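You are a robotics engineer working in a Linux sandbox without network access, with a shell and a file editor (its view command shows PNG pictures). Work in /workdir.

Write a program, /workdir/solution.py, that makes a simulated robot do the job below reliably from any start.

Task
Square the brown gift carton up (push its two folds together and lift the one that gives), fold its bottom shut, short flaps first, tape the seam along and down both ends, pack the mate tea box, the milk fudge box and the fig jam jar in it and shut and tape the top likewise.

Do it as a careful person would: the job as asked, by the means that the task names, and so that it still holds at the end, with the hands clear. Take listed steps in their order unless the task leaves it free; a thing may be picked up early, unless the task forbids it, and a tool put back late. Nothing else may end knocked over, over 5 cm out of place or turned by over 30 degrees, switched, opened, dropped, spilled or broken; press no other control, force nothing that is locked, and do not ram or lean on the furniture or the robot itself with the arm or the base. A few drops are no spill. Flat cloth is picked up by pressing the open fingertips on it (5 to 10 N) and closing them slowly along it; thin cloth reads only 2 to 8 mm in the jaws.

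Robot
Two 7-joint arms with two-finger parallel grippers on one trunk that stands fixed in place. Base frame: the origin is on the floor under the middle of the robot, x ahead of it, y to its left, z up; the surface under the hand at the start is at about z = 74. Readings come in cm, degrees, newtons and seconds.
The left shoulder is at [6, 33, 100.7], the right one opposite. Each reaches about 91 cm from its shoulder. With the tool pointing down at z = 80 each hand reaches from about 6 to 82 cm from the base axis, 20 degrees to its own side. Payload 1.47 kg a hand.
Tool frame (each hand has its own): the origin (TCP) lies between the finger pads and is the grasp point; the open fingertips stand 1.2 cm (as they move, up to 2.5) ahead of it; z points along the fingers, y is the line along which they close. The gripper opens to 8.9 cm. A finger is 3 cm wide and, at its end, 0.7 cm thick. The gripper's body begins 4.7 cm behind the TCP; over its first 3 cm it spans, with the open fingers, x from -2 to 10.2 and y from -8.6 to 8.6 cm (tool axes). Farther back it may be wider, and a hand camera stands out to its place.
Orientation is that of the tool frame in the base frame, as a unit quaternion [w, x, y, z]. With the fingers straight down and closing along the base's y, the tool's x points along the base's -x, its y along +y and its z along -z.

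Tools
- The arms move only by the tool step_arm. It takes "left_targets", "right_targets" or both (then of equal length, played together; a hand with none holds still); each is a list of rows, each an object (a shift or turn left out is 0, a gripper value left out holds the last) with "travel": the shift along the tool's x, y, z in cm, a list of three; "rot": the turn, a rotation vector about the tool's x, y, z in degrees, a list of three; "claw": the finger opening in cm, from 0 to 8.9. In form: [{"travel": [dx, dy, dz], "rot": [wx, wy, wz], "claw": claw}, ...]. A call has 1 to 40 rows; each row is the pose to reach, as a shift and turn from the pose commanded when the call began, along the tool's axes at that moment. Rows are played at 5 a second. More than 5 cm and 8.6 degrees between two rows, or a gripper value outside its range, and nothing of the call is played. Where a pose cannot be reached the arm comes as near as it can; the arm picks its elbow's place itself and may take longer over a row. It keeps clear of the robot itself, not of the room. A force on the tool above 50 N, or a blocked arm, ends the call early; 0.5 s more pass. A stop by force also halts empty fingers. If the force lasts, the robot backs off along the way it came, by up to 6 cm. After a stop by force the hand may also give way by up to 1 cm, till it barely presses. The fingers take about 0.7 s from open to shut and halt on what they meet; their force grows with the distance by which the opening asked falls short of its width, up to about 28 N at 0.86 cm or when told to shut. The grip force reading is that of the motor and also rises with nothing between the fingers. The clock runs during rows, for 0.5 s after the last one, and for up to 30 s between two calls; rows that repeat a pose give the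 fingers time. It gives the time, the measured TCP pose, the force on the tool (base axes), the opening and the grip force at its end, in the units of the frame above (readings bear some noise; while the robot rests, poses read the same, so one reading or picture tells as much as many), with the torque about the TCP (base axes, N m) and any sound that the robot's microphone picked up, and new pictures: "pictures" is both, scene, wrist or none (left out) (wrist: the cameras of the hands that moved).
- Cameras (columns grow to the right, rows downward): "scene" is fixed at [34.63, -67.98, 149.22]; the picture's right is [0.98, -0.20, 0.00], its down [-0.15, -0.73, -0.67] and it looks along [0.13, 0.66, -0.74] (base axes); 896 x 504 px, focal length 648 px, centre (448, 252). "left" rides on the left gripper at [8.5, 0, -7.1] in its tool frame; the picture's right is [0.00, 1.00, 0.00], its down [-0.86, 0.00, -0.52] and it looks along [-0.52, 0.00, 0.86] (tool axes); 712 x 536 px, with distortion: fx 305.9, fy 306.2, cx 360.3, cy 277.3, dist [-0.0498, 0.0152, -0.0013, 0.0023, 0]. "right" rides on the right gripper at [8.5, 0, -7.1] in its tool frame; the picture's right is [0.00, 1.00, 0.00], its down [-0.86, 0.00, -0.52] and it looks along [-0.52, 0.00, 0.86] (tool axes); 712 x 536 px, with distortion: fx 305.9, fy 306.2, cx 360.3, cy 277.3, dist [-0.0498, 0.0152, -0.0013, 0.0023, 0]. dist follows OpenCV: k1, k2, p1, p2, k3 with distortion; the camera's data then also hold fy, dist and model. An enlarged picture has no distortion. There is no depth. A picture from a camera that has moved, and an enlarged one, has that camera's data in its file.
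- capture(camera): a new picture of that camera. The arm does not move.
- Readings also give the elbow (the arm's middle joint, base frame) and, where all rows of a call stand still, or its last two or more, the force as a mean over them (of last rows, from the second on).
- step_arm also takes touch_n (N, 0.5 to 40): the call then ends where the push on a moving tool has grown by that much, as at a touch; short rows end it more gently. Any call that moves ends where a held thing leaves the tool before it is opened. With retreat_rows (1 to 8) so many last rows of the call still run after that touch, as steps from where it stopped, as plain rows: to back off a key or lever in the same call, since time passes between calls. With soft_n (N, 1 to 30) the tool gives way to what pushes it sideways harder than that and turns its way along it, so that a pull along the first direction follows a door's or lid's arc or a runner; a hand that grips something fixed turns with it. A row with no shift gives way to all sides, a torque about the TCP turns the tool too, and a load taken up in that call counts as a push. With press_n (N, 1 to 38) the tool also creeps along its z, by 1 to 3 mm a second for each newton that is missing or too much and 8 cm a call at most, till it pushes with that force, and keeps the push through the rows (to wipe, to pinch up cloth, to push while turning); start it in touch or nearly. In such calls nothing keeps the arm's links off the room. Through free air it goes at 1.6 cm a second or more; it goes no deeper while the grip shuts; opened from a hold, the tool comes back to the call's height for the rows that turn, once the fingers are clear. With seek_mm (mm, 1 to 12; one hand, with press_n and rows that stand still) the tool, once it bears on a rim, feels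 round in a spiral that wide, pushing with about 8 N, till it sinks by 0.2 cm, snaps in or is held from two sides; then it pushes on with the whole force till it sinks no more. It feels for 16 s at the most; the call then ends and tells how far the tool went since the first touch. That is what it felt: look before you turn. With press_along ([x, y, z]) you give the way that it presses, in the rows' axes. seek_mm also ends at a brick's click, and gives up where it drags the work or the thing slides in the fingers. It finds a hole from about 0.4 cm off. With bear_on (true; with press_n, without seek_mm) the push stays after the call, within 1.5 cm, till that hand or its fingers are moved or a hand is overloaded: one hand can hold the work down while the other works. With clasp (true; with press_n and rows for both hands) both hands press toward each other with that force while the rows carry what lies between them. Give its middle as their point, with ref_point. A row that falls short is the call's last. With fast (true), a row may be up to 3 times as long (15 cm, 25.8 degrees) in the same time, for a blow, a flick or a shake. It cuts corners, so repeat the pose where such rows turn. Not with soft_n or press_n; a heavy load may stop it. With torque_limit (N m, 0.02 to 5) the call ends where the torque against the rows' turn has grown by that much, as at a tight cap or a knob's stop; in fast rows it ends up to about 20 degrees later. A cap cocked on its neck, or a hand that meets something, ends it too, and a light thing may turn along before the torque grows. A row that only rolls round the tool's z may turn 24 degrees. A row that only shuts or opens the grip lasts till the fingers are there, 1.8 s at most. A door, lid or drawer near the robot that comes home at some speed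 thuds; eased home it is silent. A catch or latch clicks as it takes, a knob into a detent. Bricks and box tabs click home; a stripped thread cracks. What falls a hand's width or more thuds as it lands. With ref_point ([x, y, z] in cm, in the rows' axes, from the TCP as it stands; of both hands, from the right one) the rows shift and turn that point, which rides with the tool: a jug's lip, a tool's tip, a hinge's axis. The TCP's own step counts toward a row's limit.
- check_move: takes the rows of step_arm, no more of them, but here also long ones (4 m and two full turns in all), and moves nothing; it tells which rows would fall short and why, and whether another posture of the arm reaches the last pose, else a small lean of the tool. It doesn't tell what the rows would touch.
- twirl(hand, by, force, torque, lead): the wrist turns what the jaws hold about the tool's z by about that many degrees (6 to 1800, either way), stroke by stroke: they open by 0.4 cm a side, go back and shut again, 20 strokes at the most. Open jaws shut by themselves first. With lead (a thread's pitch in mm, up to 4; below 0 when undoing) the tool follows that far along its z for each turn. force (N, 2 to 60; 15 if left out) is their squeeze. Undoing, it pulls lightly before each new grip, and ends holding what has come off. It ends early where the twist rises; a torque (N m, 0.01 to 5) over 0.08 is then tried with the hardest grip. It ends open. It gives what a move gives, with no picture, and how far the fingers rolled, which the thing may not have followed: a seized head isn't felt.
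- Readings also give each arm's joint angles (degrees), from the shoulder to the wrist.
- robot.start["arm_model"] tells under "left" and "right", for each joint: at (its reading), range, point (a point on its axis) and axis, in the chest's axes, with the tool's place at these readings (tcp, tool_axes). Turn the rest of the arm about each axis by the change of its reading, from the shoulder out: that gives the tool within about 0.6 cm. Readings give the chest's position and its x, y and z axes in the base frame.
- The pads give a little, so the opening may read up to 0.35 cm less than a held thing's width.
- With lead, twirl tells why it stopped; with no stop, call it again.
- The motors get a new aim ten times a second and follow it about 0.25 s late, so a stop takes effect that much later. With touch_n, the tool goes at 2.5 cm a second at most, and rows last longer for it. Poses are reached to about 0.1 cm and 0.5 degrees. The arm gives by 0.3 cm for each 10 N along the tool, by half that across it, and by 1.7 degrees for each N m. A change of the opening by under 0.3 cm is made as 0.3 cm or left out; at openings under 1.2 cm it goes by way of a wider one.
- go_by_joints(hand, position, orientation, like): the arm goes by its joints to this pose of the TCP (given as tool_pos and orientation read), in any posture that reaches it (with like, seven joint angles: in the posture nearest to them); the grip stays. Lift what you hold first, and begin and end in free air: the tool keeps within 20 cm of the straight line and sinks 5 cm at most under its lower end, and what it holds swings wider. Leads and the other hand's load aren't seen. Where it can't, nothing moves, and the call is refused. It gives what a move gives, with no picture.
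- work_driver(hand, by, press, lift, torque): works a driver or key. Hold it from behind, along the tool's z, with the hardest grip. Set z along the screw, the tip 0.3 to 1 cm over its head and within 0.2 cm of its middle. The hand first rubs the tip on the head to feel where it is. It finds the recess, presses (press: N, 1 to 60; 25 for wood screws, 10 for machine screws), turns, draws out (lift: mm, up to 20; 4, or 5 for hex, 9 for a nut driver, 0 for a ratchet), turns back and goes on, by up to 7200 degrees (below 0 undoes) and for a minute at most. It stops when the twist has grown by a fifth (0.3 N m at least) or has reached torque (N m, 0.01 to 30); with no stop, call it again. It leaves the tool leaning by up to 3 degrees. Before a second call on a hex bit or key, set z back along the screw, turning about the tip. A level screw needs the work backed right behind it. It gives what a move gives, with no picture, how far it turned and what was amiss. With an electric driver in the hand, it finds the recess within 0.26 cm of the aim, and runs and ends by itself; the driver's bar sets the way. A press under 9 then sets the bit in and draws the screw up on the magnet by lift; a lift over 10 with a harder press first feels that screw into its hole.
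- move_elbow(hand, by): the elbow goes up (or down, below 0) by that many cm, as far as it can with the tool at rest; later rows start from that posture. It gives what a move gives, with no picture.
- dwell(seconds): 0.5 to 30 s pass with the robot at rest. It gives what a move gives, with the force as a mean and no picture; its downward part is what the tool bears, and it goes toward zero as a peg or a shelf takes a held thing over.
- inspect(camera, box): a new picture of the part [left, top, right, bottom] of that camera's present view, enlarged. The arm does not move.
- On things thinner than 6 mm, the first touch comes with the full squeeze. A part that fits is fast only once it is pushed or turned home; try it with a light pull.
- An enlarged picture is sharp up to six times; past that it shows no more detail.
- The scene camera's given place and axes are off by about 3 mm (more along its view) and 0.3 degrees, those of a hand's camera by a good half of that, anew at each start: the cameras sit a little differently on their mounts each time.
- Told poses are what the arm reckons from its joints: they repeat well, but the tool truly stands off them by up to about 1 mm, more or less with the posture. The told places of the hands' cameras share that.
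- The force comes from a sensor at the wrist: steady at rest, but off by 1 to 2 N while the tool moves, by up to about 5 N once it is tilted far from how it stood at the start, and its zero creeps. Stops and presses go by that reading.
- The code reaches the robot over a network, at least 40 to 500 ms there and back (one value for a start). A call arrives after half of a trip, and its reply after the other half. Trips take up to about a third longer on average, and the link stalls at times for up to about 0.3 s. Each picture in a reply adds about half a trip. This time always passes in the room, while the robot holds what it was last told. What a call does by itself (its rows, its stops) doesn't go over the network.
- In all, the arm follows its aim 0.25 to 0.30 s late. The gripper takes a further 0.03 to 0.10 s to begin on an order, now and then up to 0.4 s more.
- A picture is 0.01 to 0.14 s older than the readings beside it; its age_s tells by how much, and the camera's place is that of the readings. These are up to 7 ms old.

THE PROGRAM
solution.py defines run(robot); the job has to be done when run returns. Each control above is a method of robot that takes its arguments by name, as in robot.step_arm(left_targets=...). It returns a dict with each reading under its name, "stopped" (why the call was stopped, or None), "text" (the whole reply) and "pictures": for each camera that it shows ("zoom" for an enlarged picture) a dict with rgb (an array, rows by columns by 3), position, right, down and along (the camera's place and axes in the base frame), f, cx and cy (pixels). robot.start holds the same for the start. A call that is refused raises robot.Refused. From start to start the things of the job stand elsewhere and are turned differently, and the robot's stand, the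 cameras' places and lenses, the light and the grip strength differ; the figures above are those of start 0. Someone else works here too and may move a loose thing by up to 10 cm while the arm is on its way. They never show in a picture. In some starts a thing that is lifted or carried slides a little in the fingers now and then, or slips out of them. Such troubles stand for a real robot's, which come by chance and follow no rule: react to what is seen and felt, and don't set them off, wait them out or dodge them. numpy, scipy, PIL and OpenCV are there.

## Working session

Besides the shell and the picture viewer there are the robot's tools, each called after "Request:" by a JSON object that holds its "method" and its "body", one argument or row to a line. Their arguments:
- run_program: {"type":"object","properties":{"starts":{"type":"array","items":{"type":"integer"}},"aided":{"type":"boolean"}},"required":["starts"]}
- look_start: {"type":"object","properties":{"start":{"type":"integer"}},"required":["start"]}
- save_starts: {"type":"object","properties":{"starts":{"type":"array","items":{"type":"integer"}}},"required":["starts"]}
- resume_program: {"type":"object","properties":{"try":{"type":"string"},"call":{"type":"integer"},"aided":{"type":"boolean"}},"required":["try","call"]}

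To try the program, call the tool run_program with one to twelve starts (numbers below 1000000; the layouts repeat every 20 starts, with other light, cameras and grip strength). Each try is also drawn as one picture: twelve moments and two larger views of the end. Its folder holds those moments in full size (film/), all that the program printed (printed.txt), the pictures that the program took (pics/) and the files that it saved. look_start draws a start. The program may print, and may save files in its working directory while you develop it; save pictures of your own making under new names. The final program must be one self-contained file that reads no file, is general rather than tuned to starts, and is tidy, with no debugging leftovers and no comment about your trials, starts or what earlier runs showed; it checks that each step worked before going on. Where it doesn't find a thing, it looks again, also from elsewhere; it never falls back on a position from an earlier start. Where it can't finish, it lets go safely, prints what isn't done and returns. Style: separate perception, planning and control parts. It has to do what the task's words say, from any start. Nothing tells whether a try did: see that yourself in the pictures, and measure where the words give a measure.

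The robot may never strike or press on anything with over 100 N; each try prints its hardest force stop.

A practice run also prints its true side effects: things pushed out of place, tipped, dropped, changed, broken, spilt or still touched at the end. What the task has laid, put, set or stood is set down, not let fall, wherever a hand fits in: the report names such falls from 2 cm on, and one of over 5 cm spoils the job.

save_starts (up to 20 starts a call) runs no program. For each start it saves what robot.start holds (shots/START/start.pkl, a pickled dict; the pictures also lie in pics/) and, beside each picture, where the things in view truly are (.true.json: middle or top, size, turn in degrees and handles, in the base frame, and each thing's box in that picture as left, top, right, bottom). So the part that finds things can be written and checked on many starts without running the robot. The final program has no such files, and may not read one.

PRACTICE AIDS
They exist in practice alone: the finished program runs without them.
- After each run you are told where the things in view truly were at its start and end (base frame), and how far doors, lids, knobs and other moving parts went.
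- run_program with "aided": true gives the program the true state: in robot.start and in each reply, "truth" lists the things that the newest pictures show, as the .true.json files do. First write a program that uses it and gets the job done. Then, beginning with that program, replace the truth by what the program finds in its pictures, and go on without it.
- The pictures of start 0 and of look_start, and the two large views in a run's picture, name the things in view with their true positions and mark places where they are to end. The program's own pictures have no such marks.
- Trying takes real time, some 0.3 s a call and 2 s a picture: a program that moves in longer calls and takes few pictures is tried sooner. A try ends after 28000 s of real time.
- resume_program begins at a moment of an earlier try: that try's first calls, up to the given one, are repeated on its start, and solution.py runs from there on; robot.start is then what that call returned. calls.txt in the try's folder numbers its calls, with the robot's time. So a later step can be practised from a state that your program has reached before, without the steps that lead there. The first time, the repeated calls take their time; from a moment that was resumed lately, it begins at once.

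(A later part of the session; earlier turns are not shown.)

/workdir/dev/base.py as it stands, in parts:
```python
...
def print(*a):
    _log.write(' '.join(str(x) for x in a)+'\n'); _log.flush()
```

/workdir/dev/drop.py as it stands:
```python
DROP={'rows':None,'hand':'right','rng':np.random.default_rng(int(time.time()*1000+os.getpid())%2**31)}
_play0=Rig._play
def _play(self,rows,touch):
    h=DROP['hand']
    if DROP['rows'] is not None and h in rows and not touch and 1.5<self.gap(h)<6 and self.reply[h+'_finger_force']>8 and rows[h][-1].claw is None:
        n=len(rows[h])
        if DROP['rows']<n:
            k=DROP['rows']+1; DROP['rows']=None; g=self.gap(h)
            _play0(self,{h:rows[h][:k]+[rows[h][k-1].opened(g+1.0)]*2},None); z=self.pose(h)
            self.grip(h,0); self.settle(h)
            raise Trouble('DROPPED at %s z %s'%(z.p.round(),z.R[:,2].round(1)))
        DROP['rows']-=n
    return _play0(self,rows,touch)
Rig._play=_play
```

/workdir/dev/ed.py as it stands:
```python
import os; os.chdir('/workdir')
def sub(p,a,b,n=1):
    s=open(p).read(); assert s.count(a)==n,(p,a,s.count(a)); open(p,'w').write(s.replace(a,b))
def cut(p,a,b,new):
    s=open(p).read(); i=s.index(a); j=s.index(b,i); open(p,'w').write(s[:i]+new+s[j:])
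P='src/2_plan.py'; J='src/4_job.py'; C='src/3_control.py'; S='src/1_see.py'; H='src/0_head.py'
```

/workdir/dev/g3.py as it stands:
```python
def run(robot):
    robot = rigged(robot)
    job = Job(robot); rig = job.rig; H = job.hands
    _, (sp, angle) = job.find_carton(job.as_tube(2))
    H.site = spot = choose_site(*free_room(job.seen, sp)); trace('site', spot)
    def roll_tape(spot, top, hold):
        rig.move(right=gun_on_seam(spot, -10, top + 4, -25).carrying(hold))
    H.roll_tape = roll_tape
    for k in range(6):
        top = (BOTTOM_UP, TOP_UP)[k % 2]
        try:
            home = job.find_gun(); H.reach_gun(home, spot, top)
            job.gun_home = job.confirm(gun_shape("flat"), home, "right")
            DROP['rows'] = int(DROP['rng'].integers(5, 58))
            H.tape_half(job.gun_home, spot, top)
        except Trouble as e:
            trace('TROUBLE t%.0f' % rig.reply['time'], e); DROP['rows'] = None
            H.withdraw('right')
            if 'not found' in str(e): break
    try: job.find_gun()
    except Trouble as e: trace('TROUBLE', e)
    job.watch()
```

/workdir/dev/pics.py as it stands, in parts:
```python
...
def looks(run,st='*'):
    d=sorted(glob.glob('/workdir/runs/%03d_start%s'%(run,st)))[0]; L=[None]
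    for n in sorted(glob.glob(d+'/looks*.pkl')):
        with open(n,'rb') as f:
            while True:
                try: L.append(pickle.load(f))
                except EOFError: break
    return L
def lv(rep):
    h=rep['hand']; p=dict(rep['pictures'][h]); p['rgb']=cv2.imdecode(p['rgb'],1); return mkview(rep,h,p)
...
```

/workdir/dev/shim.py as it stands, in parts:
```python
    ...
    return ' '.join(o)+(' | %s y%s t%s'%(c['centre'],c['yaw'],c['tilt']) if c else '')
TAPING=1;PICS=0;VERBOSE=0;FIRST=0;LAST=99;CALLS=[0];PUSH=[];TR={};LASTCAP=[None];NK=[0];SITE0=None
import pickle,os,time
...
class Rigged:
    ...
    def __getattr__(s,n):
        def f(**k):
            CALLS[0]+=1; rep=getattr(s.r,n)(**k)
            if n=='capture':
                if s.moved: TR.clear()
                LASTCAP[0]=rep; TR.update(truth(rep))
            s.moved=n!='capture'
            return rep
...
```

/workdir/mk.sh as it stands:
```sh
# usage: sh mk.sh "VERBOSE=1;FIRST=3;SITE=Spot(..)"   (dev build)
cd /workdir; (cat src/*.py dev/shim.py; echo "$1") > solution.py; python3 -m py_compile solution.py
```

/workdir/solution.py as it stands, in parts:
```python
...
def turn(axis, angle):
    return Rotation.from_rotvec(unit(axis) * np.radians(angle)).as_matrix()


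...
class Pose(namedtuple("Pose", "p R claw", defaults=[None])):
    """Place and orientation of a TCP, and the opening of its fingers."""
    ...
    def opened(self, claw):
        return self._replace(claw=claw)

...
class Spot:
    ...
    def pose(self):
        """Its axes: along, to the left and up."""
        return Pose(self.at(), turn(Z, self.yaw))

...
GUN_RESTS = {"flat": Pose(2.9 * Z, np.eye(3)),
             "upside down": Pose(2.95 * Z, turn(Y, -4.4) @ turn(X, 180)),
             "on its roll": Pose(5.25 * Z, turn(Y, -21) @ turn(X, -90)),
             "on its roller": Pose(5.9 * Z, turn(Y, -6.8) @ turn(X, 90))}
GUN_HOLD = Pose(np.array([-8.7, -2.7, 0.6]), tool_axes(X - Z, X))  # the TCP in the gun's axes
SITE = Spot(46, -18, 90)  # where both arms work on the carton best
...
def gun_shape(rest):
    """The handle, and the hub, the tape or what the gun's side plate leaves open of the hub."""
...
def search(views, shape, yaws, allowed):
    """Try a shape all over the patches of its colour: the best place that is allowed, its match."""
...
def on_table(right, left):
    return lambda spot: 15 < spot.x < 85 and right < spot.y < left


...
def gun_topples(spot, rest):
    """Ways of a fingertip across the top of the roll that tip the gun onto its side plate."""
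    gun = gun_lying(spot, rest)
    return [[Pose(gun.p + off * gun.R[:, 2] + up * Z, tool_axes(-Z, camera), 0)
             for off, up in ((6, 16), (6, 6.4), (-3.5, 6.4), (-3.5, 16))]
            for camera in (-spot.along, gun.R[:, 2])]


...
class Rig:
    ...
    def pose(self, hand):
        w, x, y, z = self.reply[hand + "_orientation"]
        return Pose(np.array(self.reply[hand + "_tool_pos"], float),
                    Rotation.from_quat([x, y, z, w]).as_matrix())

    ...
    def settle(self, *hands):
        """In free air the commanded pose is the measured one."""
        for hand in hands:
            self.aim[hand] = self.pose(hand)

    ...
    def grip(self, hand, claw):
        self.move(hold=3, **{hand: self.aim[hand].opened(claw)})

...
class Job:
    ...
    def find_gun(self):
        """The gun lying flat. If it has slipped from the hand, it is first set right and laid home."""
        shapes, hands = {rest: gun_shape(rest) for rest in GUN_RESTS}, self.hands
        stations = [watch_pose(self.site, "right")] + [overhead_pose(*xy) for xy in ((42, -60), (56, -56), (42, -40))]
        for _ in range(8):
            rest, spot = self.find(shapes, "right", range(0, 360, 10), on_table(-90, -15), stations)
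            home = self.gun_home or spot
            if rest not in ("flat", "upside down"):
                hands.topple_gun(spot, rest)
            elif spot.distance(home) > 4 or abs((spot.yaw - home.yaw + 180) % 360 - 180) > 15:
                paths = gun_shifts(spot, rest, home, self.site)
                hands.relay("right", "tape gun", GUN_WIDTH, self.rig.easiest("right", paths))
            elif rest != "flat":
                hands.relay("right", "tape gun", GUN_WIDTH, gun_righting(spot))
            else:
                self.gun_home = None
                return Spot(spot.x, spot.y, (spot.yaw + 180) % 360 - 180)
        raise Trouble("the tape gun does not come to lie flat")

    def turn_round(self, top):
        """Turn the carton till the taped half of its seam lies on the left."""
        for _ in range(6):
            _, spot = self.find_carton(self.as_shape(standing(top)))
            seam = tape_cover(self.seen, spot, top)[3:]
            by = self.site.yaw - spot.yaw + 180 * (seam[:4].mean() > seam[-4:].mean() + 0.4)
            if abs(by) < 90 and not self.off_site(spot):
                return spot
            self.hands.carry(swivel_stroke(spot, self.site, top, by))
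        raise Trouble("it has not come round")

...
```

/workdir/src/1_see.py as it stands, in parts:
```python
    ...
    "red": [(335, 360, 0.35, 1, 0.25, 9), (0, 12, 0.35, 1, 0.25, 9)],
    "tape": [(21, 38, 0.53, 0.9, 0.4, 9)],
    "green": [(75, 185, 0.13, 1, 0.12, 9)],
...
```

View /workdir/v/a.png

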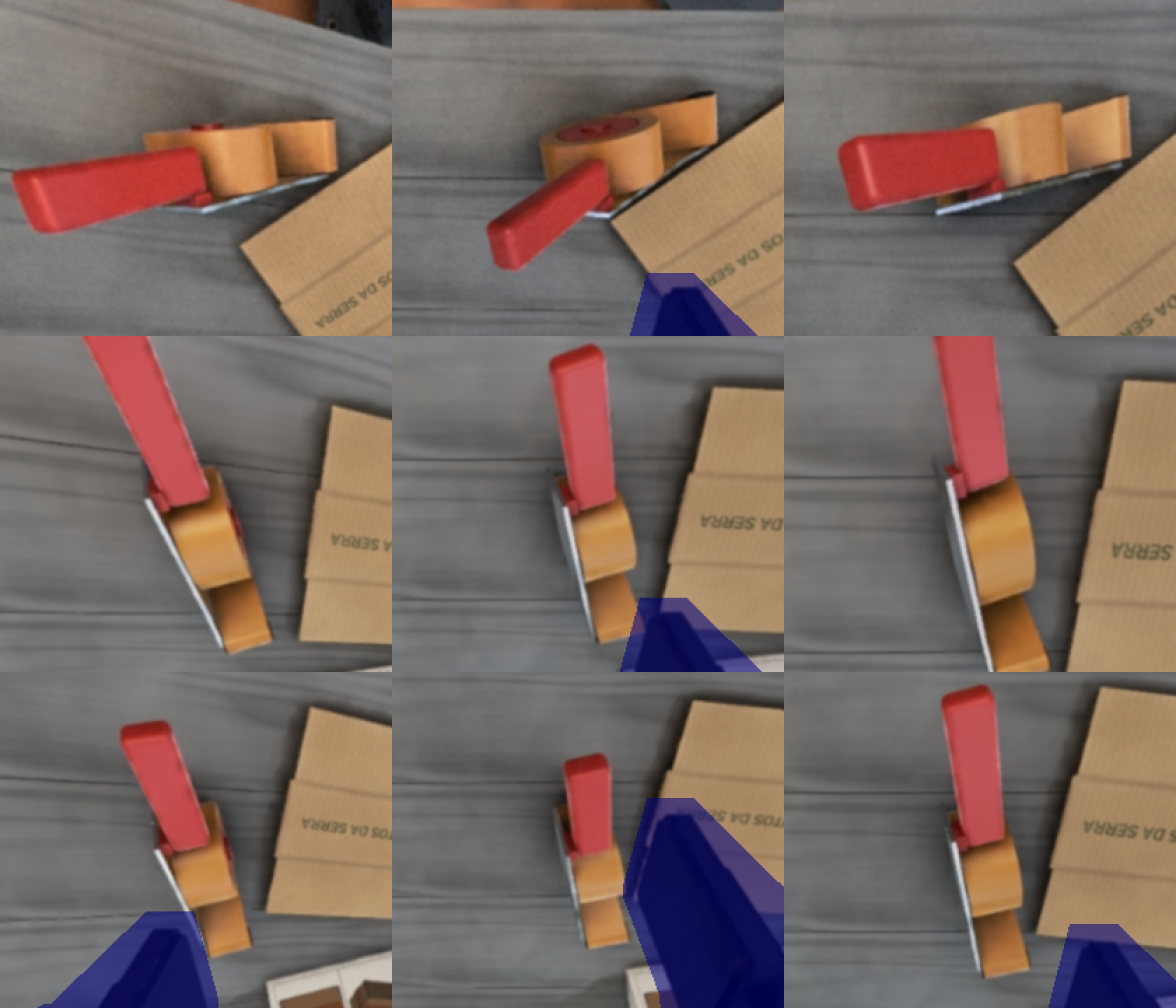

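```bash
cd /workdir && python3 - <<'E'
exec(open('/workdir/dev/ed.py').read())
cut(H,'             "on its roll": Pose','GUN_HOLD = ','''             "on its roller": Pose(5.9 * Z, turn(Y, -6.8) @ turn(X, 90)),
             **{f"on its roll at {pitch}": Pose(5.3 * Z, turn(Y, pitch) @ turn(X, -90))
                for pitch in (-21, 27, 51, 3)}}
''')
sub(P,'((6, 16), (6, 6.4),','((7, 16), (7, 6.4),')
sub(J,'''        for _ in range(8):
            rest, spot''','''        for _ in range(6):
            rest, spot''')
sub('dev/drop.py',"rows[h][:k]+[rows[h][k-1].opened(g+1.0)]*2},None); z=self.pose(h)\n            self.grip(h,0); self.settle(h)","rows[h][:min(k,35)]+[rows[h][min(k,35)-1].opened(g+1.5)]*5},None); z=self.pose(h)\n            self.settle(h)")
sub('dev/shim.py',"            CALLS[0]+=1; rep=getattr(s.r,n)(**k)\n","            CALLS[0]+=1; rep=getattr(s.r,n)(**k)\n            if rep.get('time',0)>TMAX: raise SystemError('time cap')\n")
sub('dev/shim.py',"TAPING=1;","TMAX=2600;")
E
cat > /tmp/a.py <<'E'
exec(open('/workdir/dev/pics.py').read())
for st,ks in ((4,(-4,-3,-2)),(9,(12,20,21)),(6,(8,9,10))):
  L=looks(40,st)
  for k in ks:
    v=lv(L[k]); R=[search([v],gun_shape(rest),range(0,360,10),on_table(-90,-15)) for rest in GUN_RESTS]
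    print(st,k,np.round([r[1] for r in R],2),max(R,key=lambda r:r[1])[0])
E
python3 /tmp/a.py; (cat src/*.py dev/shim.py dev/drop.py dev/g3.py; echo TMAX=750) > solution.py
```

```text
4 -4 [0.28 0.23 0.47 0.39 0.45 0.7  0.44] (37.28 -48.85 103.3)
4 -3 [0.36 0.26 0.34 0.34 0.38 0.62 0.37] (37.39 -48.59 103.0)
4 -2 [0.27 0.22 0.27 0.28 0.26 0.46 0.26] (37.15 -48.75 104.6)
9 12 [0.28 0.29 0.58 0.73 0.52 0.4  0.63] (40.34 -34.49 103.0)
9 20 [0.28 0.22 0.53 0.42 0.7  0.5  0.48] (41.82 -48.54 18.5)
9 21 [0.27 0.23 0.48 0.46 0.58 0.41 0.47] (41.66 -48.24 19.9)
6 8 [0.26 0.23 0.61 0.52 0.69 0.46 0.51] (56.98 -48.00 13.8)
6 9 [0.3  0.24 0.46 0.4  0.58 0.42 0.37] (56.91 -47.68 15.2)
6 10 [0.27 0.22 0.53 0.43 0.67 0.46 0.49] (56.93 -47.69 14.9)
```

```bash
cd /workdir && sed -i 's/"tape": \[(21, 38, 0.53, 0.9, 0.4, 9)\],/"tape": [(0, 38, 0.48, 0.9, 0.3, 9), (335, 360, 0.48, 1, 0.3, 9)],/' src/1_see.py && python3 /tmp/a.py
```

```text
4 -4 [0.28 0.23 0.54 0.46 0.47 0.74 0.42] (37.28 -48.89 103.4)
4 -3 [0.36 0.26 0.33 0.34 0.43 0.72 0.35] (37.39 -48.58 103.0)
4 -2 [0.27 0.22 0.4  0.31 0.36 0.67 0.3 ] (37.17 -48.74 104.4)
9 12 [0.28 0.29 0.52 0.72 0.48 0.41 0.61] (40.54 -34.37 102.1)
9 20 [0.28 0.22 0.51 0.49 0.77 0.6  0.54] (41.81 -48.48 18.8)
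9 21 [0.27 0.23 0.46 0.43 0.67 0.52 0.52] (41.68 -48.27 19.8)
6 8 [0.26 0.23 0.54 0.46 0.76 0.54 0.51] (56.96 -47.93 14.1)
6 9 [0.3  0.24 0.43 0.38 0.73 0.51 0.42] (56.92 -47.62 15.4)
6 10 [0.27 0.22 0.5  0.43 0.76 0.59 0.53] (56.94 -47.65 15.0)
```

```bash
cd /workdir && sh mk.sh "VERBOSE=0" && df -h /workdir | tail -1
```

```text
/dev/vda        252G  2.1G   80G   3% /
```

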